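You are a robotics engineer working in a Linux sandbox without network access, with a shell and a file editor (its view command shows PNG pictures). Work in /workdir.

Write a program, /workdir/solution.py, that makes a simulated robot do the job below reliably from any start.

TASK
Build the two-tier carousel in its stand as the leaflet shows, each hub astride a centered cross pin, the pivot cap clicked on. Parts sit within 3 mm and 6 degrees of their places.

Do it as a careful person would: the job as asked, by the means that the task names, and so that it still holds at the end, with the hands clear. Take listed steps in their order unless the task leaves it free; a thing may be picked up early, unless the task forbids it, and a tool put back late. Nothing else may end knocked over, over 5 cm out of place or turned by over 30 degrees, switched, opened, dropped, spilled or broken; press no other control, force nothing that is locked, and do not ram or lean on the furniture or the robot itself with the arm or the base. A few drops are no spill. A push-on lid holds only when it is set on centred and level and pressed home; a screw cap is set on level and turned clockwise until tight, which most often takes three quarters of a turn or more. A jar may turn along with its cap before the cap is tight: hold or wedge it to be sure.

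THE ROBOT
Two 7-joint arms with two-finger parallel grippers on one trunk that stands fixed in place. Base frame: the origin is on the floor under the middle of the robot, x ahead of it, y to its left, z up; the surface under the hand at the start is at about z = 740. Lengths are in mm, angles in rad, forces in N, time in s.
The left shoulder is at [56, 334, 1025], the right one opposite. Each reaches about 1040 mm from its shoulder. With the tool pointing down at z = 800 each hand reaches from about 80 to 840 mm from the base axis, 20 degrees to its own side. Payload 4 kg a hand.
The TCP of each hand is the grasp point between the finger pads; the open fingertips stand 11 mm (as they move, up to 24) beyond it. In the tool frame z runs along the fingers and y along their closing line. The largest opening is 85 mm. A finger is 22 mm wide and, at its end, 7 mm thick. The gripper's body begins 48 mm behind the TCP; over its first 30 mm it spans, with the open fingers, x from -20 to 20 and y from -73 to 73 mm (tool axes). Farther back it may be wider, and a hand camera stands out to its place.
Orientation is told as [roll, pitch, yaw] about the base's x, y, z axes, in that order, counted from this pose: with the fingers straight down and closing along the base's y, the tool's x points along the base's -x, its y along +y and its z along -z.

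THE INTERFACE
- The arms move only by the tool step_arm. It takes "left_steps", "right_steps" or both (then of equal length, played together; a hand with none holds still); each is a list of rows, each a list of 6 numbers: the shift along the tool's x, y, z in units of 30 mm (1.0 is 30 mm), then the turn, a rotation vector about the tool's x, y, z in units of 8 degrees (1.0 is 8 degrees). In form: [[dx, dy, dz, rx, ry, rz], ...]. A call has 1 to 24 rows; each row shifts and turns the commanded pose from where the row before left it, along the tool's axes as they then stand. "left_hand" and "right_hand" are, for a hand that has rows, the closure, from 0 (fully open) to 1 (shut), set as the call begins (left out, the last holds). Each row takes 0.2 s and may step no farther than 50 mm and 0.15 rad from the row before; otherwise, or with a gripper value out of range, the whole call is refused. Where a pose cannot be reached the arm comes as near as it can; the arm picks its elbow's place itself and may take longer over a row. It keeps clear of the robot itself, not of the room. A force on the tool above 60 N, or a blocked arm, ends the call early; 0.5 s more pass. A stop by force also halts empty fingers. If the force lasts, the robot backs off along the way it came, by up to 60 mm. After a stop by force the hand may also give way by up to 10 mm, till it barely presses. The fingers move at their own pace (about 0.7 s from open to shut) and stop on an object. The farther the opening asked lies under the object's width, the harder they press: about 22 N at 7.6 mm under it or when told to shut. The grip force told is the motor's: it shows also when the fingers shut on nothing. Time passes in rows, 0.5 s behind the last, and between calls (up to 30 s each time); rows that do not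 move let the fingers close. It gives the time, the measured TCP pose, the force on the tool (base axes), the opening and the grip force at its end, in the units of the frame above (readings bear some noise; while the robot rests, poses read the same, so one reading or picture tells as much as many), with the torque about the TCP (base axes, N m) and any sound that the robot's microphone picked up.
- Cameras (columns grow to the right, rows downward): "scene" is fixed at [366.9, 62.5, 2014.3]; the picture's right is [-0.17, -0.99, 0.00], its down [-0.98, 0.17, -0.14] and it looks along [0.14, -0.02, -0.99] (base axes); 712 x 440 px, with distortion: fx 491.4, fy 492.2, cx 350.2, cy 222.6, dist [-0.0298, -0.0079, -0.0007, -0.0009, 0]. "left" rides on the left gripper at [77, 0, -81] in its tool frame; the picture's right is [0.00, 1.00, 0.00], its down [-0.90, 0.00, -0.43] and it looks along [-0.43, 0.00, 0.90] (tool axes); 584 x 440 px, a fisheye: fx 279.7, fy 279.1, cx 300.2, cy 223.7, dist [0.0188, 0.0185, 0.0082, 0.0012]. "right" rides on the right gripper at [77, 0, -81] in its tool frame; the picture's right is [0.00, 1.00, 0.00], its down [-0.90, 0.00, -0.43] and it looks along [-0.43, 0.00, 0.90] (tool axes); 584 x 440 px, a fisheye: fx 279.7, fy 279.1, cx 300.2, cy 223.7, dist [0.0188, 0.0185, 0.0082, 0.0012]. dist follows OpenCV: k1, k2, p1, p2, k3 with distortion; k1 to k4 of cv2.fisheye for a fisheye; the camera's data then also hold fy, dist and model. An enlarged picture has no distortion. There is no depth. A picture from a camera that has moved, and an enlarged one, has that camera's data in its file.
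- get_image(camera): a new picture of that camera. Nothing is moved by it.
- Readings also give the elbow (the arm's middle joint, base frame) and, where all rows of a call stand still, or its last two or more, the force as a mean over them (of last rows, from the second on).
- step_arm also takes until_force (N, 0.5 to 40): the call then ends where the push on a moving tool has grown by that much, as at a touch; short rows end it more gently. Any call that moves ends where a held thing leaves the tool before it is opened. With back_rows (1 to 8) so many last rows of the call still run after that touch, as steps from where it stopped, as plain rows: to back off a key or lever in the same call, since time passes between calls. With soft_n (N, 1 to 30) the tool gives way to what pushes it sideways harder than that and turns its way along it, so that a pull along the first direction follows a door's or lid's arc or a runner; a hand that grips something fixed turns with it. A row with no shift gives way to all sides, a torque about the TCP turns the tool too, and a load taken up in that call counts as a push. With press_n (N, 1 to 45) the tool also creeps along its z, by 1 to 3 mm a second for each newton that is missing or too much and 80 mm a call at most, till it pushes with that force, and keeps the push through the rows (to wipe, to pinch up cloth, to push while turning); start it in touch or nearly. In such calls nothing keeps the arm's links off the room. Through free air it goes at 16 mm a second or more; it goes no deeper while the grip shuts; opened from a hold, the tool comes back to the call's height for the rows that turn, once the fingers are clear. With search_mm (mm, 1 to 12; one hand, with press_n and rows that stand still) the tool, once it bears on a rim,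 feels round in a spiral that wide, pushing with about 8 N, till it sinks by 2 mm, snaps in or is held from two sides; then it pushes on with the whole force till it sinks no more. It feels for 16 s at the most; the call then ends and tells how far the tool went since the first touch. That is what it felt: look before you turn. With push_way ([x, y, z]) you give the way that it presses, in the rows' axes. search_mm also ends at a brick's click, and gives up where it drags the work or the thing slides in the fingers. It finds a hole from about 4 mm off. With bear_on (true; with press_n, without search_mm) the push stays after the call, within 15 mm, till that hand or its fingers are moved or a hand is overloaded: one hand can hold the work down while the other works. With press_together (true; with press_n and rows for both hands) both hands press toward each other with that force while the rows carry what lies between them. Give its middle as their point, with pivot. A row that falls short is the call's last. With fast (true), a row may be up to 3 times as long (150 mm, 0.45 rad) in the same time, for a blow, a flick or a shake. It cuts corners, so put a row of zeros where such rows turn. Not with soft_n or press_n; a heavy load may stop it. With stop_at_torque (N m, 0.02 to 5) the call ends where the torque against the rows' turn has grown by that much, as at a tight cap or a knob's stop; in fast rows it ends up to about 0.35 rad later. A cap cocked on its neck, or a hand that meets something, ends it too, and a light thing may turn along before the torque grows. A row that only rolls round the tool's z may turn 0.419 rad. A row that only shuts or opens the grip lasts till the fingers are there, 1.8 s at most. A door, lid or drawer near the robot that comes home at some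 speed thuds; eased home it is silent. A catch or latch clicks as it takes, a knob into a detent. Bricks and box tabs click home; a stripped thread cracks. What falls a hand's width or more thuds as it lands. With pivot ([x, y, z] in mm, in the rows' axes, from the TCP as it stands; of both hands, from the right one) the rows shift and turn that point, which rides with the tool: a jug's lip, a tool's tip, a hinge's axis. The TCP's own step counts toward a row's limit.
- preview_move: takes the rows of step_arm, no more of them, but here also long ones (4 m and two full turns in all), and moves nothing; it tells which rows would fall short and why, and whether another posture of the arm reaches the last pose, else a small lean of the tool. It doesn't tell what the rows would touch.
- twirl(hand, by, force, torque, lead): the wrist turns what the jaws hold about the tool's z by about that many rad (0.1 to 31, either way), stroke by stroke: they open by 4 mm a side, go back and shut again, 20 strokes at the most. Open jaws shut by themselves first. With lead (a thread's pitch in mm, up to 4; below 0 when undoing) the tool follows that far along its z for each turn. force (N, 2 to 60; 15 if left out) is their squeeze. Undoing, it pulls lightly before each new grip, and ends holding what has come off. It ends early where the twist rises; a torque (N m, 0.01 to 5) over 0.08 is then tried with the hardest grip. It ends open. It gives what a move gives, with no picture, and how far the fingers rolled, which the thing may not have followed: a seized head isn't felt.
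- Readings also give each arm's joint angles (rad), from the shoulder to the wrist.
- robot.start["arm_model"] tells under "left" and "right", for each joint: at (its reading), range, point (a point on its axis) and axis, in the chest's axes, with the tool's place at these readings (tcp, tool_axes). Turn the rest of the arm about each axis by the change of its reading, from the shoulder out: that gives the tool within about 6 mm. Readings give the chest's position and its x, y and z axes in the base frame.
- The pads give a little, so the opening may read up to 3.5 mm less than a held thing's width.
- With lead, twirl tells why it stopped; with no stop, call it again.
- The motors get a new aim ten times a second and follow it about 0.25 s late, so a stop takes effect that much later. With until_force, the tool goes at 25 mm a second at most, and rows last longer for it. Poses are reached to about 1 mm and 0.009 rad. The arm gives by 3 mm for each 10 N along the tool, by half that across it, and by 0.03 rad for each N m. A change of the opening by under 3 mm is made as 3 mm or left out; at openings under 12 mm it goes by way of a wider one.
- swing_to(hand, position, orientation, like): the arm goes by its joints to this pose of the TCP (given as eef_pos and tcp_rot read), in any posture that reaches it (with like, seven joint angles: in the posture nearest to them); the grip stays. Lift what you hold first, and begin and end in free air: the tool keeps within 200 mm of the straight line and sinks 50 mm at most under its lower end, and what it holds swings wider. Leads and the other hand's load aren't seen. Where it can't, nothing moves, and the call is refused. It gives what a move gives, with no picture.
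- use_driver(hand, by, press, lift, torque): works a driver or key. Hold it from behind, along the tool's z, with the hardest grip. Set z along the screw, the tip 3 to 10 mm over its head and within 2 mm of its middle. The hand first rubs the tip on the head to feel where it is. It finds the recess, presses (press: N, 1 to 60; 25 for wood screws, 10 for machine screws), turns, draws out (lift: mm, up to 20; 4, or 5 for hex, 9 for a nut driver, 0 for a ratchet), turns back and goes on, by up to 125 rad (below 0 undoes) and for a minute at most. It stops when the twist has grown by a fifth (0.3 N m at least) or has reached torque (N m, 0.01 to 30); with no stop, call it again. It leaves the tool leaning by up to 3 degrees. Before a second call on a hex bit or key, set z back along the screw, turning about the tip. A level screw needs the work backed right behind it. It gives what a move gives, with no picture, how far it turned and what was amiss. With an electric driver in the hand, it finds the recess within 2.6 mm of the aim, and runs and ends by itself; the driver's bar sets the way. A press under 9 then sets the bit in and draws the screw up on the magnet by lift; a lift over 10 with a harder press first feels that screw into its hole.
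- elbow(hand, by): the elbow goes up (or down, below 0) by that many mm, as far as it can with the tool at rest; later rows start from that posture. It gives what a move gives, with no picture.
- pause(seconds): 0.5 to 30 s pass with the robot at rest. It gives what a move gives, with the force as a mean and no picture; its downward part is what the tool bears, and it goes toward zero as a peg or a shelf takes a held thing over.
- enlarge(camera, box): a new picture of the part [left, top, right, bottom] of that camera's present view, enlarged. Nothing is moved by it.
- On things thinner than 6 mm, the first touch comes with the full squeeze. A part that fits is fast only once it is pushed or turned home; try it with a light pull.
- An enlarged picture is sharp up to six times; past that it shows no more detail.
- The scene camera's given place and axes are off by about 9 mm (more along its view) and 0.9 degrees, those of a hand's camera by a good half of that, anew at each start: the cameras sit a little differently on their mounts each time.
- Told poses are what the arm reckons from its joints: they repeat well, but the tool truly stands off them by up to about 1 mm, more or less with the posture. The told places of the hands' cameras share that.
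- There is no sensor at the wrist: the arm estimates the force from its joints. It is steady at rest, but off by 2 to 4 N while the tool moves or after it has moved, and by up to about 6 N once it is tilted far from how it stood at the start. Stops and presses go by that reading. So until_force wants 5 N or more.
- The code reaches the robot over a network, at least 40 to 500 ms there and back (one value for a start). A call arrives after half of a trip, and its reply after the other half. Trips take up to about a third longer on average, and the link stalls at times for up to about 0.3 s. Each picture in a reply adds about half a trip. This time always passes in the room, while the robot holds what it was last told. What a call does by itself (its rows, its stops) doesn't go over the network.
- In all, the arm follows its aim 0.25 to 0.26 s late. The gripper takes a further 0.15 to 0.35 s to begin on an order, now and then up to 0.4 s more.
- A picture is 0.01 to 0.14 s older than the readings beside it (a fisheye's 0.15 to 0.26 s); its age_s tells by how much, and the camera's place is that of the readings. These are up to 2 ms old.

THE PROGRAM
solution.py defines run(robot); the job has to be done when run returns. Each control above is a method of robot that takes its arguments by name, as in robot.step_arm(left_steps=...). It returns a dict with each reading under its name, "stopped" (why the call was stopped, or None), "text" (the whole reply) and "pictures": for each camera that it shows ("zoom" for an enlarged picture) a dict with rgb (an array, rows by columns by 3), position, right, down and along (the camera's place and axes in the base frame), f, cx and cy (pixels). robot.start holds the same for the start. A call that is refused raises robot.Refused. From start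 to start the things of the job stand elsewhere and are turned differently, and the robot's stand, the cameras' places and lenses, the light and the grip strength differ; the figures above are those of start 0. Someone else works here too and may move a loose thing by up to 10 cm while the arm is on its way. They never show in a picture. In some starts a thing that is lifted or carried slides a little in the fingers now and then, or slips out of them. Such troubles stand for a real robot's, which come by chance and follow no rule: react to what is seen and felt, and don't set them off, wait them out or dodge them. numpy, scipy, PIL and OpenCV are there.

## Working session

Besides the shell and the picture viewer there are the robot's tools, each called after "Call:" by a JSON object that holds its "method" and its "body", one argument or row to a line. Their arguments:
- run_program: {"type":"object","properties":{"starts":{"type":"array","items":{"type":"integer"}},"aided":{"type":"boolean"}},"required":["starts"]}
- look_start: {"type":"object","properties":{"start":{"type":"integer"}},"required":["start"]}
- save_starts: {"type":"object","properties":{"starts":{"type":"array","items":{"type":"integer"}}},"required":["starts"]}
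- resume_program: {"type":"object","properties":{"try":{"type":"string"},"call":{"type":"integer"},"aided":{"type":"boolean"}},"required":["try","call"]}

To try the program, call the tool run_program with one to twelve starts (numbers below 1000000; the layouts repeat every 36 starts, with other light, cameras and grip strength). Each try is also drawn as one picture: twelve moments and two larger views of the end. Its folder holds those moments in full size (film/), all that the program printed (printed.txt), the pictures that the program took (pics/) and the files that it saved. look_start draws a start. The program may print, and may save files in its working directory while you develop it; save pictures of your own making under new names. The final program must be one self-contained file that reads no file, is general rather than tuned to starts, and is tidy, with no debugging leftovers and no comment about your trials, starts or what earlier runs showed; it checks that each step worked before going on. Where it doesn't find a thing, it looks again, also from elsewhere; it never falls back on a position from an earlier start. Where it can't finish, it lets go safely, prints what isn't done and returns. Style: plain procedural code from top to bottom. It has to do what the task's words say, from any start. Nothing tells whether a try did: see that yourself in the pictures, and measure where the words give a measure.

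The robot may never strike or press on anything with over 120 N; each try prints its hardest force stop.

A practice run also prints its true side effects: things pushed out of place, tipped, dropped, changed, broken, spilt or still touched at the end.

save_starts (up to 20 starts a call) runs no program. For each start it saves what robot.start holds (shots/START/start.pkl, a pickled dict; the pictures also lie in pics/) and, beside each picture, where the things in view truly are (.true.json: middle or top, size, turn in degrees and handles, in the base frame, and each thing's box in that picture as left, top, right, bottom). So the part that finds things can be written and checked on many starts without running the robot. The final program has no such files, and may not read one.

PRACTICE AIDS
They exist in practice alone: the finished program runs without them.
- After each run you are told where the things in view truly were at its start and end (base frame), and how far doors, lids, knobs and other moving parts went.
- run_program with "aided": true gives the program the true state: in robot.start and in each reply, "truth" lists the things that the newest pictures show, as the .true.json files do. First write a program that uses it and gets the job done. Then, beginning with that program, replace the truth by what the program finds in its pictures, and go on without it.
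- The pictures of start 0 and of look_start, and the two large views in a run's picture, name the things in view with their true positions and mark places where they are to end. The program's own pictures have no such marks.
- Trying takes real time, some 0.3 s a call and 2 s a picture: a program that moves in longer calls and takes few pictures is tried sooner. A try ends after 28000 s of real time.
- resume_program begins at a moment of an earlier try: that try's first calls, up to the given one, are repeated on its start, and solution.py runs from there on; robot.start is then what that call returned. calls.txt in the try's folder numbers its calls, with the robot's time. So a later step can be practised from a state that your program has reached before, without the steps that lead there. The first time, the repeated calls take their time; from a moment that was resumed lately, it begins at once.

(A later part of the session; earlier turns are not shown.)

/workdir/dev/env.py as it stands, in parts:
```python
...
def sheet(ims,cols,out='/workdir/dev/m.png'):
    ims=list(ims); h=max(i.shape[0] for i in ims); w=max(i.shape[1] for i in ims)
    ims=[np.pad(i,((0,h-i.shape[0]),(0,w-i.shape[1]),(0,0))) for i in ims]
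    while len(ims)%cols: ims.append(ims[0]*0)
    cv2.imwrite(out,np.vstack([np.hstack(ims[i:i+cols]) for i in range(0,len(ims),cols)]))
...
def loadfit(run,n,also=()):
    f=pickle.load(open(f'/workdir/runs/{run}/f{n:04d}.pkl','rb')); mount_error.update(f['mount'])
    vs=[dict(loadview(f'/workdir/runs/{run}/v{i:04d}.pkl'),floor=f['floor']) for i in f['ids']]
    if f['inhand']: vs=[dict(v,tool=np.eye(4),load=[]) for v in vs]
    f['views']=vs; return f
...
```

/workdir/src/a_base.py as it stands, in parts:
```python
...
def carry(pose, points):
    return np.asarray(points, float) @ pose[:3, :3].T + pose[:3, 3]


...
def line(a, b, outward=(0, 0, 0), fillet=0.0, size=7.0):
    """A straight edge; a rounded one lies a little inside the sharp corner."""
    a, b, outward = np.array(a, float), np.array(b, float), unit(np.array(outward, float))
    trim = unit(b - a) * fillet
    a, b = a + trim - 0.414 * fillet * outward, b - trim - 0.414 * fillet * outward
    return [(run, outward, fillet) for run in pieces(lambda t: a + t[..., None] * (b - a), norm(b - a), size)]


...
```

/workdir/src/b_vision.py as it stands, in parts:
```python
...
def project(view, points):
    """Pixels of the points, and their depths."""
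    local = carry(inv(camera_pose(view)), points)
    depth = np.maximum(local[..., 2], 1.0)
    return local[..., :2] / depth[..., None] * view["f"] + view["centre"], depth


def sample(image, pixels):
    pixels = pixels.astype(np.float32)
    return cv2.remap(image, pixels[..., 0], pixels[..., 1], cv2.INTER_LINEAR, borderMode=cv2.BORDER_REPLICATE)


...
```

```bash
cd /workdir && sed -n '331,$p' src/e_handle.py; cat src/f_run.py
```

```text
        job.update(hand=hand, origin=parts[name], grasp=last_grasp(kind, grasp))
        take(hand, name, grasp)
    except Trouble:
        job["shunned"].append(aim[hand])
        grip(hand, jaw_room(kind))
        move(hand, shift(z=HOVER) @ aim[hand])
        raise
    if move(hand, shift(z=25) @ aim[hand], 4, until_force=15):
        raise Trouble("the %s did not come up freely" % name)
    move(hand, farthest(hand, [shift(z=HOVER * k / 3) @ aim[hand] for k in (1, 2, 3)]), 15)


def meetings(giver, first, second):
    """Poses of a part, over the table, at which two hands that hold it by these grasps come from above and from their own sides."""
    random, side = session["random"], 1 if giver == "left" else -1
    poses = [shift(*random.uniform([380, -350, 900], [680, 350, 1250])) @ turn(*Rotation.random(random_state=random).as_rotvec())
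             for _ in range(1500)]
    return [pose for pose in poses if all(side * sign * (pose @ grasp)[1, 2] < -0.2 and (pose @ grasp)[2, 2] < 0
                                          for grasp, sign in ((first, 1), (second, -1)))][:60]


def hand_over(giver):
    """Passes a part that was picked up toppled to the other hand, which takes it by a proper grasp."""
    name, taker = held[giver][0], other_hand(giver)
    kind, fingers = kind_of(name), gripper_shape(opening[giver])
    if not measure_load(giver, look(giver, *focus(kind, tool(giver) @ held[giver][1]))):
        raise Trouble("the %s is not seen in the hand" % name)
    first, room = inv(held[giver][1]), WIDTHS[kind] + 14
    options = [(distance(fingers, first, carry(grasp, skin(gripper_shape(room), 4))).min() * liking, grasp) for grasp, liking in grasps(name)]
    options = np.array([grasp for merit, grasp in sorted(options, key=lambda option: -option[0])[:4] if merit > 0])
    choices = [(pose, grasp, ease) for grasp, ease in zip(options, placing_ease(taker, name, options)) for pose in meetings(giver, first, grasp)]
    ways = [[pose @ shift(z=height) @ grasp for height in (90, 1.5)] for pose, grasp, _ in choices]
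    liking = postures(taker, ways, room, HANDS)[1] * [ease * math.exp(-pose[2, 3] / 400) for pose, _, ease in choices]
    chosen = begin(giver, [[pose @ first, pose @ first @ shift(z=-70)] for pose, _, _ in choices], liking)
    grip(taker, room)
    begin(taker, [ways[chosen]], skip=HANDS)
    part, grasp = tool(giver) @ held[giver][1], choices[chosen][1]
    if move(taker, part @ shift(z=25) @ grasp, 5, until_force=8) or settle(taker, part @ shift(z=1.5) @ grasp):
        raise Trouble("the hands do not meet at the %s" % name)
    wide = jaw_room(kind)
    parts[name], job["toppled"] = part, False
    take(taker, name, grasp)
    del held[giver]
    job.update(hand=taker, grasp=last_grasp(kind, grasp))
    grip(giver, wide)
    move(giver, aim[giver] @ shift(z=-70), 5, until_force=10)
    park(giver)


def seat_of(name):
    base, seats, _ = site(name)
    return parts[base] @ seats[job["seat"]]


def target(hand, back):
    """The tool's pose while its load is still that far from its seat."""
    name, in_hand = held[hand]
    return withdrawn(kind_of(name), seat_of(name), in_hand, back)


def way_out(name):
    return outward(kind_of(name), seat_of(name), inv(job["grasp"]))


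def still_out(hand, name):
    """How far a part, held or not, is from its seat."""
    pose = tool(hand) @ held[hand][1] if hand in held else parts[name]
    ends = [(-55, 0, 0), (55, 0, 0)] if kind_of(name) == "partition" else [(0, 0, 0)]
    return max((carry(pose, ends) - carry(seat_of(name), ends)) @ way_out(name))


def sight(hand, twice=False):
    """Looks at the held part and at what takes it, and refits both. A tray hides the pole till it is on it."""
    name, in_hand = held[hand]
    kind, (base, _, gates) = kind_of(name), site(name)
    hiding = kind == "tray" and still_out(hand, name) > gates[0] - 30
    height, radius = dict(pole=(0, 75), partition=(-10, 120), tray=(25, 65)).get(kind, (0, 55))
    point = carry(tool(hand) @ in_hand, (0, 0, height))
    views = stereo(hand, point, radius, orbit=kind == "tray") if twice and not hiding else [look(hand, point, radius)]
    if not measure_load(hand, views[-1]) and kind != "partition":
        raise Trouble("the %s is not seen in the hand" % name)
    if not hiding:
        views = [dict(view, load=[(kind, view["tool"] @ held[hand][1])]) for view in views]
        thorough = twice and kind != "tray"
        if not measure(base, views, np.multiply(PLAY[kind_of(base)], 1 if thorough else 0.4)) and thorough:
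            raise Trouble("the %s is not where it was" % base)


def line_up(hand, gate):
    """Lines the held part up by sight in front of a gate."""
    name = held[hand][0]
    if move(hand, target(hand, gate + 20), 5, until_force=10):
        raise Trouble("the %s sticks on its way in" % name)
    sight(hand, twice=gate == site(name)[2][0] or kind_of(name) == "tray")
    move(hand, target(hand, gate + 12))


def enter(hand, gate):
    """Feeds the held part through a gate; where it catches, it backs off, looks again and tries a little aside."""
    name = held[hand][0]
    kind, base = kind_of(name), site(name)[0]
    first_seen = parts[base]
    for number, (ahead, across, spin) in enumerate(sorted(TRIES, key=lambda step: kind == "pole" and any(step[:2]))):
        in_hand = held[hand][1]
        closing = in_hand[1, :3]
        aside = shift(*ahead * np.cross(closing, (0, 0, 1)) + across * closing) @ turn(z=spin * dict(pole=0.05, partition=0.004).get(kind, 0.02))
        if not settle(hand, target(hand, gate + 2.5) @ in_hand @ aside @ inv(in_hand)):
            move(hand, target(hand, max(gate - 5.5, 0)) @ in_hand @ aside @ inv(in_hand), 1.2, until_force=7)
        sight(hand)
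        if still_out(hand, name) < gate - 3.5:
            held[hand] = (name, held[hand][1] @ inv(aside))
            return
        move(hand, shift(*8 * way_out(name)) @ aim[hand], 4)
        displace(base, first_seen @ inv(parts[base]))
        if number == 1 and kind in ("pin", "partition"):
            witness(hand)
        line_up(hand, gate)
    if kind == "hub" and gate == HUB_SLOT:
        held[hand] = (name, held[hand][1] @ turn(z=QUARTER))
    raise Trouble("the %s does not go in" % name)


def present(hand):
    """Takes the held part to where it starts on its way in."""
    name, in_hand = held[hand]
    kind, (base, seats, gates) = kind_of(name), site(name)
    job["seat"] = begin(hand, [placing_way(kind, parts[base] @ seat, in_hand, gates) for seat in seats])


def feed(hand):
    """Takes the held part through each gate that is still ahead, feeds it in as far as it can be held, and lets it go."""
    name = held[hand][0]
    kind, (base, _, gates) = kind_of(name), site(name)
    for gate in gates:
        if still_out(hand, name) > gate - 3.5:
            line_up(hand, gate)
            enter(hand, gate)
    short = max(0, (carry(seat_of(name), job["grasp"][:3, 3]) - target(hand, 0)[:3, 3]) @ way_out(name))
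    if still_out(hand, name) > short + 10:
        move(hand, target(hand, short + 6), 5, until_force=10)
    move(hand, target(hand, short), 1.5, until_force=7)
    sight(hand)
    if still_out(hand, name) > short + dict(pole=28, tray=6, partition=12, collar=10, cap=6).get(kind, 2.5):
        raise Trouble("the %s does not go home" % name)
    release(hand)
    fitted[name] = base


def misfit(hand, name):
    """Stands back from a part that is let go at its place, and measures how far off its seat it is.

    It counts in mm along the way in, in twos of mm across it, where the seat guides the part, and in twos of degrees.
    """
    kind, (base, _, gates) = kind_of(name), site(name)
    grip(hand, jaw_room(kind))
    for back in (50, 75, 40):
        move(hand, backed_off(kind, parts[name] @ job["grasp"], back), 5, until_force=10)
        views = close_up(hand, name)
        measure(base, views, PLAY[kind_of(base)])
        caught = [shift(*gate * way_out(name)) @ seat_of(name) for gate in gates if gate < 25]
        caught += [parts[name] @ shift(z=slid) for slid in (-8, -4, 4, 8) if kind == "pin"]
        caught += [seat_of(name) @ shift(z=11 * abs(end)) @ turn(y=0.2 * end) for end in (0, 1, -1) if kind == "partition"]
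        if measure(name, views, [0.25 if kind == "partition" else 1, 1, 1.5, 0.012, 0.012, 0.015], elsewhere=caught):
            offset = gap(seat_of(name), parts[name]) * [0.5, 0.5, 1, 29, 29, 29]
            offset[2] = offset[2] if kind == "pin" else max(0, offset[2] - 0.7)
            return np.abs(offset).max()
    del fitted[name]
    raise Lost("the %s is not seen in its place" % name)


def regrasp(hand, name):
    """Takes a part anew that is part way in; a pin, by its end."""
    goal = parts[name] @ job["grasp"]
    if move(hand, backed_off(kind_of(name), goal, 6), 5, until_force=8) or settle(hand, goal):
        raise Trouble("the fingers met something at the %s" % name)
    take(hand, name, job["grasp"])


def withdraw(hand):
    """Draws the held part out of what takes it."""
    name = held[hand][0]
    if "seat" in job:
        left = site(name)[2][0] + 22 - still_out(hand, name)
        if left > 2 and move(hand, shift(*left * way_out(name)) @ aim[hand], 5, until_force=15):
            raise Trouble("the %s does not come out again" % name)


def put_back(hand):
    """Sets the held part down where it was taken from."""
    place = job["origin"] @ inv(held[hand][1])
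    begin(hand, [[shift(z=HOVER) @ place]])
    move(hand, shift(z=20) @ place, 5, until_force=7)
    measure_load(hand, look(hand, *focus(kind_of(held[hand][0]), tool(hand) @ held[hand][1])))
    move(hand, shift(z=0.5) @ job["origin"] @ inv(held[hand][1]), 3, until_force=7)
    release(hand)
    move(hand, shift(z=HOVER) @ aim[hand])


def recover():
    """After a mishap: gets the held part clear of the carousel, and looks again where the stand is."""
    hand = job.get("hand")
    if hand in held:
        withdraw(hand)
        if kind_of(held[hand][0]) == "partition":
            witness(hand)
        else:
            put_back(hand)
    if job.pop("seat", None) is not None:
        refind_stand()


def is_lost(name, trouble):
    """Whether a part has to be searched for. One that slipped over its place, or over where it lay, is first looked for there."""
    if not isinstance(trouble, Slip):
        return isinstance(trouble, Lost)
    if "seat" in job:
        parts[name], fitted[name] = parts[name] if kind_of(name) == "pin" else seat_of(name), site(name)[0]
    elif norm(parts[name][:2, 3] - job["origin"][:2, 3]) < 30:
        parts[name] = job["origin"]
    else:
        return True
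    return False


def install(name):
    """Takes a part to its place and sees that it sits there. After a mishap it goes on from wherever the part then is."""
    job.clear()
    job.update(upset=False, toppled=False, shunned=[])
    allowed, lost = 0.8 if kind_of(name) == "pin" else 2.2, False
    for _ in range(12):
        if lost:
            refind(name)
        try:
            lost = False
            if name not in fitted:
                recover()
                if not held:
                    fetch(name)
                if job["toppled"]:
                    hand_over(job["hand"])
                present(job["hand"])
            elif misfit(job["hand"], name) < allowed:
                return
            else:
                allowed = min(3.0, allowed + 0.2)
                regrasp(job["hand"], name)
            feed(job["hand"])
        except Trouble as trouble:
            print("Trouble: %s." % trouble)
            job["upset"], lost = True, is_lost(name, trouble)
    raise Trouble("the %s could not be fitted" % name)


def press_cap():
    """Presses the cap straight down with shut fingers, harder each time, till it clicks."""
    top = shift(*carry(parts["cap"], (0, 0, CAP_TOP + 35)))
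    choices = list(product(spins(12), (0.0, 0.12, 0.25)))
    ways = [[top @ spin @ lean(tilt) @ shift(z=-fingertip(6))] for spin, tilt in choices]
    liking = np.array([1 - 2 * tilt for _, tilt in choices])
    hand = handier(ways, liking)
    above = ways[begin(hand, ways, liking)][0]
    grip(hand, 0)
    for force in (25, 35, 45):
        move(hand, shift(z=-31) @ above, 8, until_force=8)
        call("step_arm", **{hand + "_steps": [[0.0] * 6] * 8}, press_n=force, push_way=(-above[2, :3]).tolist())
        move(hand, shift(z=40) @ aim[hand])
        aim[hand] = tool(hand)
        if job["clicked"]:
            return
    raise Trouble("the cap does not click on")


def connect(robot):
    now.update(robot.start)
    session.update({"robot": robot, "at rest": True, "lenses": robot.start["pictures"]})
    for hand in HANDS:
        learn_arm(hand, robot.start)
        aim[hand], opening[hand], mount_error[hand] = tool(hand), 85.0, np.zeros(6)
# ---------------------------------------------------------------- the job

STEPS = ["pole", "pin 1", "hub 1", "tray 1", "partition 1", "partition 2", "partition 3", "partition 4", "collar 1",
         "pin 2", "hub 2", "tray 2", "partition 5", "partition 6", "partition 7", "partition 8", "collar 2", "cap"]


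def stand_clear():
    """Sets down what is still held, and takes both hands away."""
    for hand in HANDS:
        try:
            if hand in held:
                withdraw(hand)
                put_back(hand)
        except Trouble:
            if hand in held:
                move(hand, shift(z=-300) @ aim[hand], 5, until_force=7)
                release(hand)
                move(hand, aim[hand] @ shift(z=-50))
        try:
            park(hand)
        except Trouble as trouble:
            print("Trouble: %s." % trouble)


def run(robot):
    connect(robot)
    left = list(STEPS)
    try:
        survey()
        while left:
            install(left[0])
            left.pop(0)
        press_cap()
        print("The carousel is built.")
    except Trouble as trouble:
        print("Stopped: %s. Not done: %s." % (trouble, ", ".join(left + ["the cap's click"])))
    stand_clear()
```

```bash
cd /workdir && cat dev/env.py && cat dev/r_top.py && cat dev/log.py && cat dev/build.py && cat dev/sub.py && ls runs* 2>/dev/null | head -40; ls
```

```text
import glob,pickle,time,sys,json
for _f in sorted(glob.glob('/workdir/src/*.py')): exec(compile(open(_f).read(),_f,'exec'))
np.set_printoptions(suppress=True,precision=2,linewidth=170)
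def desc(T): return f"{np.round(T[:3,3],2)} rpy {np.round(Rotation.from_matrix(T[:3,:3]).as_euler('xyz',degrees=True),2)}"
def sheet(ims,cols,out='/workdir/dev/m.png'):
    ims=list(ims); h=max(i.shape[0] for i in ims); w=max(i.shape[1] for i in ims)
    ims=[np.pad(i,((0,h-i.shape[0]),(0,w-i.shape[1]),(0,0))) for i in ims]
    while len(ims)%cols: ims.append(ims[0]*0)
    cv2.imwrite(out,np.vstack([np.hstack(ims[i:i+cols]) for i in range(0,len(ims),cols)]))
def picture(v):
    return np.clip((np.exp(v['image'])-12)*(150/np.percentile(np.exp(v['image']),70)),0,255).astype(np.uint8)[...,::-1].copy()
def overlay(things,v,size=None,text=''):
    im=picture(v)
    for (kind,pose,others),col in zip(things,[(0,0,255),(0,255,0),(255,0,0),(0,255,255)]*9):
        runs=visible_edges(kind,pose,v,others)
        for run in project(v,runs)[0]:
            for p in run[1::4]: cv2.circle(im,tuple(int(round(c*8)) for c in p),9,col,-1,cv2.LINE_AA,3)
    im=im[::-1,::-1].copy()
    im=cv2.resize(im,(size,size),interpolation=cv2.INTER_AREA) if size else im
    cv2.putText(im,text,(3,12),0,0.42,(0,255,255),1)
    return im
def offline(n=0):
    s=pickle.load(open(f'/workdir/shots/{n}/start.pkl','rb')); now.update(s)
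    for h in HANDS: learn_arm(h,s); opening[h]=85; mount_error[h]=np.zeros(6)
    return s
def loadview(f):
    v=pickle.load(open(f,'rb')); v.setdefault('load',[]); v['image']=np.log(cv2.imdecode(v['image'],cv2.IMREAD_COLOR).astype(np.float32)+12); return v
def loadviews(run): return [loadview(f) for f in sorted(glob.glob(f'/workdir/runs/{run}/v0*.pkl'))]
def loadstate(f):
    s=pickle.load(open(f,'rb')); session.update(s['session'])
    for k in ("parts", "held", "aim", "opening", "arms", "mount_error"): globals()[k].clear(); globals()[k].update(s[k])
    furniture[:]=s['furniture']; fitted.clear(); fitted.update(s.get('fitted',{})); job.update(s.get('job',{}))
def loadfit(run,n,also=()):
    f=pickle.load(open(f'/workdir/runs/{run}/f{n:04d}.pkl','rb')); mount_error.update(f['mount'])
    vs=[dict(loadview(f'/workdir/runs/{run}/v{i:04d}.pkl'),floor=f['floor']) for i in f['ids']]
    if f['inhand']: vs=[dict(v,tool=np.eye(4),load=[]) for v in vs]
    f['views']=vs; return f
import re
def state(run,tag):
    loadstate(f'/workdir/runs/{run}/s_{tag}.pkl'); n=pickle.load(open(f'/workdir/runs/{run}/s_{tag}.pkl','rb'))['n']
    for l in open(f'/workdir/runs/{run}/log.txt'):
        m=re.match(r'\s+#(\d+) t\d+ \S+ (\w) .*q\[([^\]]*)\]',l)
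        if m and int(m[1])<=n:
            h={'r':'right','l':'left'}[m[2]]; now[h+'_joint angles']=np.array(m[3].split(),float)
    for h in HANDS:
        now[h+'_eef_pos']=aim[h][:3,3]; now[h+'_tcp_rot']=Rotation.from_matrix((aim[h]@lean(0))[:3,:3]).as_euler('xyz')
TESTS = ["cap", "hub 1", "collar 1", "partition 1", "cap", "hub 2", "partition 3"]
def drop(hand, R):
    name, in_hand = held[hand]; kind = kind_of(name)
    low, high = ([560, 80, 830], [780, 420, 950]) if kind == "partition" else ([600, -560, 830], [780, -200, 930])
    poses = [shift(*R.uniform(low, high)) @ turn(z=R.uniform(0, 6.3)) @ turn(y=R.uniform(-1.9, 1.9)) @ inv(in_hand) for _ in range(60)]
    begin(hand, [[p] for p in poses], np.array([0.2 + abs((p @ in_hand)[2, 2] - 1) for p in poses]))
    held.pop(hand); parts[name] = tool(hand) @ in_hand
    say("DROP", name, desc(parts[name])); grip(hand, jaw_room(kind)); call("pause", seconds=3)
def run(robot):
    connect(robot); survey(); install("pole")
    R = np.random.default_rng(int(abs(now["left_eef_pos"][0]) * 10 + abs(parts["cap"][1, 3])))
    for name in TESTS:
        say("=====", name); job.clear(); job.update(upset=False, toppled=False, shunned=[]); lost = False; t0 = _DEV["n"]
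        try:
            fetch(name)
            if job["toppled"]: hand_over(job["hand"])
            drop(job["hand"], R); job["upset"] = lost = True
            for k in range(5):
                if lost: refind(name)
                try:
                    lost = False; recover()
                    if not held: fetch(name)
                    was = round(math.degrees(math.acos(job["origin"][2, 2])))
                    if job["toppled"]: hand_over(job["hand"])
                    h = job["hand"]; before = held[h][1]
                    ok = measure_load(h, look(h, *focus(kind_of(name), tool(h) @ before)))
                    _print("OK", name, "tilt", was, "tries", k + 1, "calls", _DEV["n"] - t0, ok, np.round(gap(inv(job["grasp"]), held[h][1]) * [1, 1, 1, 57, 57, 57], 1))
                    break
                except Trouble as t: say("PRINT", t); lost = is_lost(name, t)
            else: raise Trouble("five tries")
            if kind_of(name) == "partition": present(h); feed(h); say("MISFIT", misfit(h, name))
            else:
                spots = [shift(x, y, TABLE_Z) @ s for x in (300, 420, 540, 640) for y in (-620, 560, -200, 150) for s in spins(4)]
                spots = [p for p in spots if p[0, 3] > parts["socket"][0, 3] - 60 and min(distance(MODELS[kind_of(n)], q, p[:3, 3]) for n, q in parts.items()) > 60]
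                ease = postures(h, [[shift(z=z) @ p @ inv(held[h][1]) for z in (HOVER, 0)] for p in spots], opening[h], floor=TABLE_Z)[1]
                job["origin"] = spots[np.argmax(ease)]; put_back(h)
        except Trouble as t:
            _print("FAILED", name, t)
            for h in list(held): n, ih = held.pop(h); parts[n] = tool(h) @ ih; grip(h, 85)
    stand_clear()
import pickle as _pickle, time as _time
np.set_printoptions(suppress=True, precision=2, linewidth=170)
_LOG = open("log.txt", "a")
_DEV = dict(n=0, views=0, fits=0)
def say(*a):
    _LOG.write(" ".join(map(str, a)) + "\n"); _LOG.flush()
_print = print
def print(*a):
    say("PRINT", *a)
    if not str(a[0]).startswith("Trouble"): _print(*a)
def desc(T):
    return f"{np.round(T[:3,3],2)} rpy {np.round(Rotation.from_matrix(T[:3,:3]).as_euler('xyz',degrees=True),2)}"
_call = call
def call(control, **a):
    try: r = _call(control, **a)
    except session["robot"].Refused as e:
        say("  REFUSED", control, e); _DEV["n"] += 1; raise
    except Slip as e:
        _DEV["n"] += 1; say(f"  #{_DEV['n']} t{now['time']:.0f} SLIP in {control}", e, desc(parts[str(e).split(" slipped")[0][4:]]), now["text"].splitlines()[-1][:150]); raise
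    _DEV["n"] += 1
    if control == "swing_to" and np.abs(joints(a["hand"]) - a["like"]).max() > 0.3: say("  POSTURE DIFFERS", np.array(a["like"]))
    h = a.get("hand") or a.get("camera") or ("left" if "left_steps" in a else "right" if "right_steps" in a else _DEV.get("h", "right")); _DEV["h"] = h
    o = {k: v for k, v in a.items() if k not in ("hand", "camera", "position", "orientation", "like", h + "_steps", "seconds")}
    if control == "pause": say(f"  #{_DEV['n']} pause miss", gap(aim[h], tool(h)) * [1,1,1,57.3,57.3,57.3], "F", now[h+'_force'])
    elif control != "enlarge":
        say(f"  #{_DEV['n']} t{now['time']:.0f} {control[:5]} {h[0]} n{len(a.get(h + '_steps', []))} {o or ''} p{now[h+'_eef_pos']} F{now[h+'_force']} M{now[h+'_moment']} w{now[h+'_width']} q{np.round(joints(h),2)}", r or "", now.get("sound", "") or "")
        pass
    extra = [l for l in now["text"].splitlines() if not l.startswith(("left_", "right_", "chest", "time", "stopped in row", "left joints", "right joints"))]
    if extra and control not in ("enlarge", "get_image"): say("     text:", " | ".join(extra))
    return r
def pack(v):
    return dict(v, image=cv2.imencode(".png", np.round(np.exp(v["image"]) - 12).astype(np.uint8))[1])
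_look = look
def look(*a, **k):
    v = _look(*a, **k); v["id"] = _DEV["n"]
    _pickle.dump(pack(v), open(f"v{v['id']:04d}.pkl", "wb"))
    return v
def snapshot(tag):
    _pickle.dump(dict(n=_DEV["n"], parts=parts, held=held, fitted=fitted, job=job, aim=aim, opening=opening, arms=arms, furniture=furniture, mount_error=mount_error,
                      session={k: v for k, v in session.items() if k != "robot"}), open(f"s_{tag}.pkl", "wb"))
    say("SNAPSHOT", tag, "call", _DEV["n"])
def restore(robot, path):
    s = _pickle.load(open(path, "rb")); _DEV["n"] = s["n"]; now.update(robot.start); session.update(s["session"], robot=robot)
    fitted.update(s.get("fitted", {})); job.update(s.get("job", {}))
    for k in ("parts", "held", "aim", "opening", "arms", "mount_error"): globals()[k].update(s[k])
    furniture[:] = s["furniture"]
_fit = refit
def refit(kind, guess, views, spread, basis=None, others=()):
    t = _time.time(); pose, support = _fit(kind, guess, views, spread, basis, others)
    if _DEV.get("fitlog", True):
        _DEV["fits"] += 1; ids = [v.get("id") for v in views]; inhand = np.allclose(views[0]["tool"], np.eye(4))
        b = guess if basis is None else basis
        say(f"   fit{_DEV['fits']} {kind}{' INHAND' if inhand else ''} v{ids} s={support:.2f} d={np.round(gap(b, pose @ inv(guess) @ b) * [1,1,1,57.3,57.3,57.3], 2)} {desc(pose)} {_time.time()-t:.1f}s")
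        _pickle.dump(dict(kind=kind, guess=guess, pose=pose, ids=ids, spread=spread, basis=basis, others=others, inhand=inhand, support=support, floor=views[0]["floor"], mount=dict(mount_error)), open(f"f{_DEV['fits']:04d}.pkl", "wb"))
    return pose, support
_survey = survey
def survey():
    _DEV["fitlog"] = False; t = _time.time(); _survey(); _DEV["fitlog"] = True
    say("survey took", round(_time.time() - t), "mount", {h: np.round(m * [1,1,1,57.3,57.3,57.3], 2) for h, m in mount_error.items()})
    for n, p in parts.items(): say("   ", n, desc(p))
    snapshot("survey")

def _traced(f):
    def g(*a, **k):
        say(">>", f.__name__, *[x for x in a if isinstance(x, (str, float))])
        try: r = f(*a, **k)
        except Trouble as e:
            if not hasattr(e, "told"): say("TROUBLE in", f.__name__, e); e.told = 1; _DEV["tr"] = _DEV.get("tr", 0) + 1; snapshot("trouble%d" % _DEV["tr"])
            raise
        if f.__name__ == "misfit": say("RESULT", a[1], round(r, 2), gap(seat_of(a[1]), parts[a[1]]) * [1, 1, 1, 57.3, 57.3, 57.3])
        if f.__name__ == "refind": say("REFOUND", a[0], desc(parts[a[0]]))
        if f.__name__ == "fetch": snapshot(a[0].replace(" ", "") + "_held")
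        return r
    return g
for _n in "hover search fetch hand_over present enter feed misfit regrasp withdraw put_back refind refind_stand witness recover press_cap".split(): globals()[_n] = _traced(globals()[_n])
_install = install
def install(name):
    say("=====", name); _install(name); snapshot(name.replace(" ", ""))
_sightings = sightings
def sightings(kinds, resting, *a):
    r = _sightings(kinds, resting, *a)
    say("  sightings", kinds, round(resting[2, 3]), "tilt", round(math.degrees(math.acos(resting[2, 2]))), [(np.round(f[kinds[0]][0][:2, 3]).tolist(), round(clearness(f), 2)) for f in r]); return r
_trace = trace
def trace(name, views):
    r = _trace(name, views); say("  trace", r, desc(parts[name])); return r
"""build.py [devscript]: concatenates src/*.py (+ dev logging + a dev script) into solution.py"""
import sys,glob
s="\n\n".join(open(f).read().rstrip("\n")+"\n" for f in sorted(glob.glob('/workdir/src/*.py')))
if len(sys.argv)>1:
    s+="\n\n"+open('/workdir/dev/log.py').read()
    for f in sys.argv[1:]:
        if f!='log': s+="\n\n"+open(f).read()
open('/workdir/solution.py','w').write(s)
compile(s,'solution.py','exec')
def sub(f,a,b):
    f='/workdir/src/'+dict(a='a_base',b='b_vision',c='c_arms',d='d_find',e='e_handle',f='f_run')[f]+'.py'
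    s=open(f).read(); assert s.count(a)==1,(f,a,s.count(a)); open(f,'w').write(s.replace(a,b))
def swap(f,first,upto,new):
    f='/workdir/src/'+dict(a='a_base',b='b_vision',c='c_arms',d='d_find',e='e_handle',f='f_run')[f]+'.py'
    s=open(f).read(); assert s.count(first)==1,(first,s.count(first)); a=s.index(first); b=s.index(upto,a+1) if upto else len(s); open(f,'w').write(s[:a]+new+s[b:])
018_start1
018_start10
018_start3
018_start4
018_start5
018_start6
018_start7
018_start9
019_start1
019_start10
019_start11
019_start3
019_start4
019_start6
019_start7
019_start9
020_start13
020_start16
020_start2
025_start36
025_start38
025_start41
025_start43
025_start46
025_start48
026_start37
026_start39
026_start40
026_start42
026_start44
026_start45
026_start47
026_start49
027_start37
027_start40
027_start44
027_start50
027_start51
027_start52
027_start53
dev
pics
runs
shots
solution.py
src
src_old018
src_old019
src_old021
src_old024
src_old027
start0
```

```bash
cd /workdir && ls runs; df -h . | tail -1; grep -n "fit2[0-9] \|=====\|DROP\|REFOUND\|sightings \['hub'\]\|TROUBLE\|>> " runs/031_start36/log.txt | sed -n 1,90p | cut -c1-210
```

```text
018_start1
018_start10
018_start3
018_start4
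018_start5
018_start6
018_start7
018_start9
019_start1
019_start10
019_start11
019_start3
019_start4
019_start6
019_start7
019_start9
020_start13
020_start16
020_start2
025_start36
025_start38
025_start41
025_start43
025_start46
025_start48
026_start37
026_start39
026_start40
026_start42
026_start44
026_start45
026_start47
026_start49
027_start37
027_start40
027_start44
027_start50
027_start51
027_start52
027_start53
027_start54
027_start55
030_start40
031_start36
031_start38
031_start41
/dev/vda        252G   17G   66G  20% /
89:===== pole
90:>> recover
91:>> fetch pole
92:>> hover pole
112:>> present right
116:>> feed right
125:>> enter right 44.0
138:>> misfit right pole
149:===== cap
150:>> fetch cap
151:>> hover cap
174:DROP cap [ 713.47 -204.99  873.3 ] rpy [  -3.     87.43 -141.31]
177:>> refind cap
178:>> search
187:REFOUND cap [ 644.91 -264.94  761.89] rpy [129.45  -0.01 -35.56]
188:>> recover
189:>> fetch cap
190:>> hover cap
208:>> hand_over right
223:>> put_back left
229:   fit20 cap INHAND v[217] s=0.57 d=[ 0.19 -0.06 -0.27 -0.01  0.07  0.  ] [14.84  0.08 28.1 ] rpy [ 179.99  -41.9  -180.  ] 0.1s
233:===== hub 1
234:>> fetch hub 1
235:>> hover hub 1
245:   fit21 hub v[227, 230] s=0.66 d=[ 0.36  0.65 -0.27  0.06 -0.   -0.24] [ 731.59 -124.34  759.51] rpy [ 0.11 -0.02  3.46] 0.2s
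248:   fit22 hub v[234] s=0.63 d=[ 0.03  0.1  -0.08  0.01 -0.01  0.  ] [ 731.62 -124.24  759.43] rpy [ 0.11 -0.02  3.46] 0.1s
251:   fit23 hub v[237] s=0.80 d=[-0.03  0.01  0.08 -0.    0.    0.  ] [ 731.58 -124.23  759.51] rpy [ 0.11 -0.02  3.46] 0.1s
261:DROP hub 1 [ 678.54 -244.52  890.46] rpy [-179.49  -85.25   96.98]
264:>> refind hub 1
265:>> search
269:  sightings ['hub'] 760 tilt 0 []
270:  sightings ['hub'] 740 tilt 0 []
271:  sightings ['hub'] 788 tilt 90 []
272:  sightings ['hub'] 768 tilt 90 []
273:  sightings ['hub'] 788 tilt 90 []
274:  sightings ['hub'] 768 tilt 90 []
275:  sightings ['hub'] 788 tilt 90 []
276:  sightings ['hub'] 768 tilt 90 []
277:  sightings ['hub'] 792 tilt 124 []
278:  sightings ['hub'] 772 tilt 124 []
279:  sightings ['hub'] 796 tilt 180 []
280:  sightings ['hub'] 776 tilt 180 [([616.0, -270.0], 0.47)]
281:REFOUND hub 1 [ 616.24 -270.48  776.31] rpy [-180.      0.     53.75]
282:>> recover
283:>> fetch hub 1
284:>> hover hub 1
292:   fit24 hub v[274, 277] s=0.74 d=[-0.3  -0.26  2.14 -7.27  7.63  0.  ] [ 618.32 -268.47  778.15] rpy [-178.12   10.37   53.93] 0.3s
293:>> hover hub 1
300:   fit25 hub v[282, 285] s=0.79 d=[-0.3  -0.17 -0.27  0.13 -0.11 -0.  ] [ 617.99 -268.68  777.89] rpy [-178.14   10.2    53.92] 0.2s
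303:   fit26 hub v[289] s=0.80 d=[-0.14 -0.05  0.13  0.    0.   -0.  ] [ 617.85 -268.73  778.02] rpy [-178.14   10.2    53.92] 0.1s
306:   fit27 hub v[292] s=0.82 d=[ 0.14  0.05 -0.01  0.    0.   -0.  ] [ 617.99 -268.68  778.01] rpy [-178.13   10.2    53.92] 0.1s
311:>> hand_over right
313:   fit28 hub INHAND v[297] s=0.66 d=[ 0.01 -0.14  0.12  0.02  0.08 -0.  ] [ 2.31 -0.14  2.31] rpy [  1.88 -10.29 -10.33] 0.1s
324:TROUBLE in hand_over the fingers missed the hub 1
327:>> recover
328:>> withdraw right
329:>> put_back right
330:TROUBLE in put_back there is no free way for the right arm
333:>> recover
334:>> withdraw right
335:>> put_back right
336:TROUBLE in put_back there is no free way for the right arm
339:>> recover
340:>> withdraw right
341:>> put_back right
342:TROUBLE in put_back there is no free way for the right arm
345:>> recover
346:>> withdraw right
347:>> put_back right
348:TROUBLE in put_back there is no free way for the right arm
352:===== collar 1
353:>> fetch collar 1
354:>> hover collar 1
364:   fit29 collar v[315, 318] s=0.73 d=[ 0.25  0.34 -0.03  0.03 -0.01  0.  ] [ 740.12 -271.21  759.91] rpy [ -0.02   0.03 103.71] 0.2s
377:DROP collar 1 [ 711.22 -496.98  868.12] rpy [-178.5    85.98 -104.38]
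381:>> refind collar 1
382:>> search
392:REFOUND collar 1 [ 804.36 -496.22  757.88] rpy [180.    -0.    45.84]
393:>> recover
394:>> fetch collar 1
395:>> hover collar 1
413:TROUBLE in fetch the fingers missed the collar 1
416:>> recover
417:>> fetch collar 1
418:>> hover collar 1
433:TROUBLE in fetch the fingers met something at the collar 1
436:>> recover
437:>> fetch collar 1
438:>> hover collar 1
453:TROUBLE in fetch the fingers met something at the collar 1
```

```bash
cd /workdir && cat > dev/t_lug.py <<'E'
exec(open('/workdir/dev/env.py').read())
ims=[]
for n in (25,26,27):
    f=loadfit('031_start36',n)
    for v in f['views']:
        g=np.dstack([*np.meshgrid(np.arange(-32,32,0.125),np.arange(-32,32,0.125)),np.zeros((512,512))])
        px=project(v,carry(f['pose'],g))[0]
        im=np.exp(sample(v['image'],px))-12
        im=np.clip((im-np.percentile(im,5))/(np.percentile(im,99)-np.percentile(im,5))*255,0,255).astype(np.uint8)[...,::-1].copy()
        for k in range(-30,31,10):
            p=int((k+32)*8); cv2.line(im,(p,0),(p,8),(0,0,255),1); cv2.line(im,(0,p),(8,p),(0,0,255),1)
        ims.append(im)
sheet(ims,2)
E
python3 dev/t_lug.py
```

```text
(no output)
```

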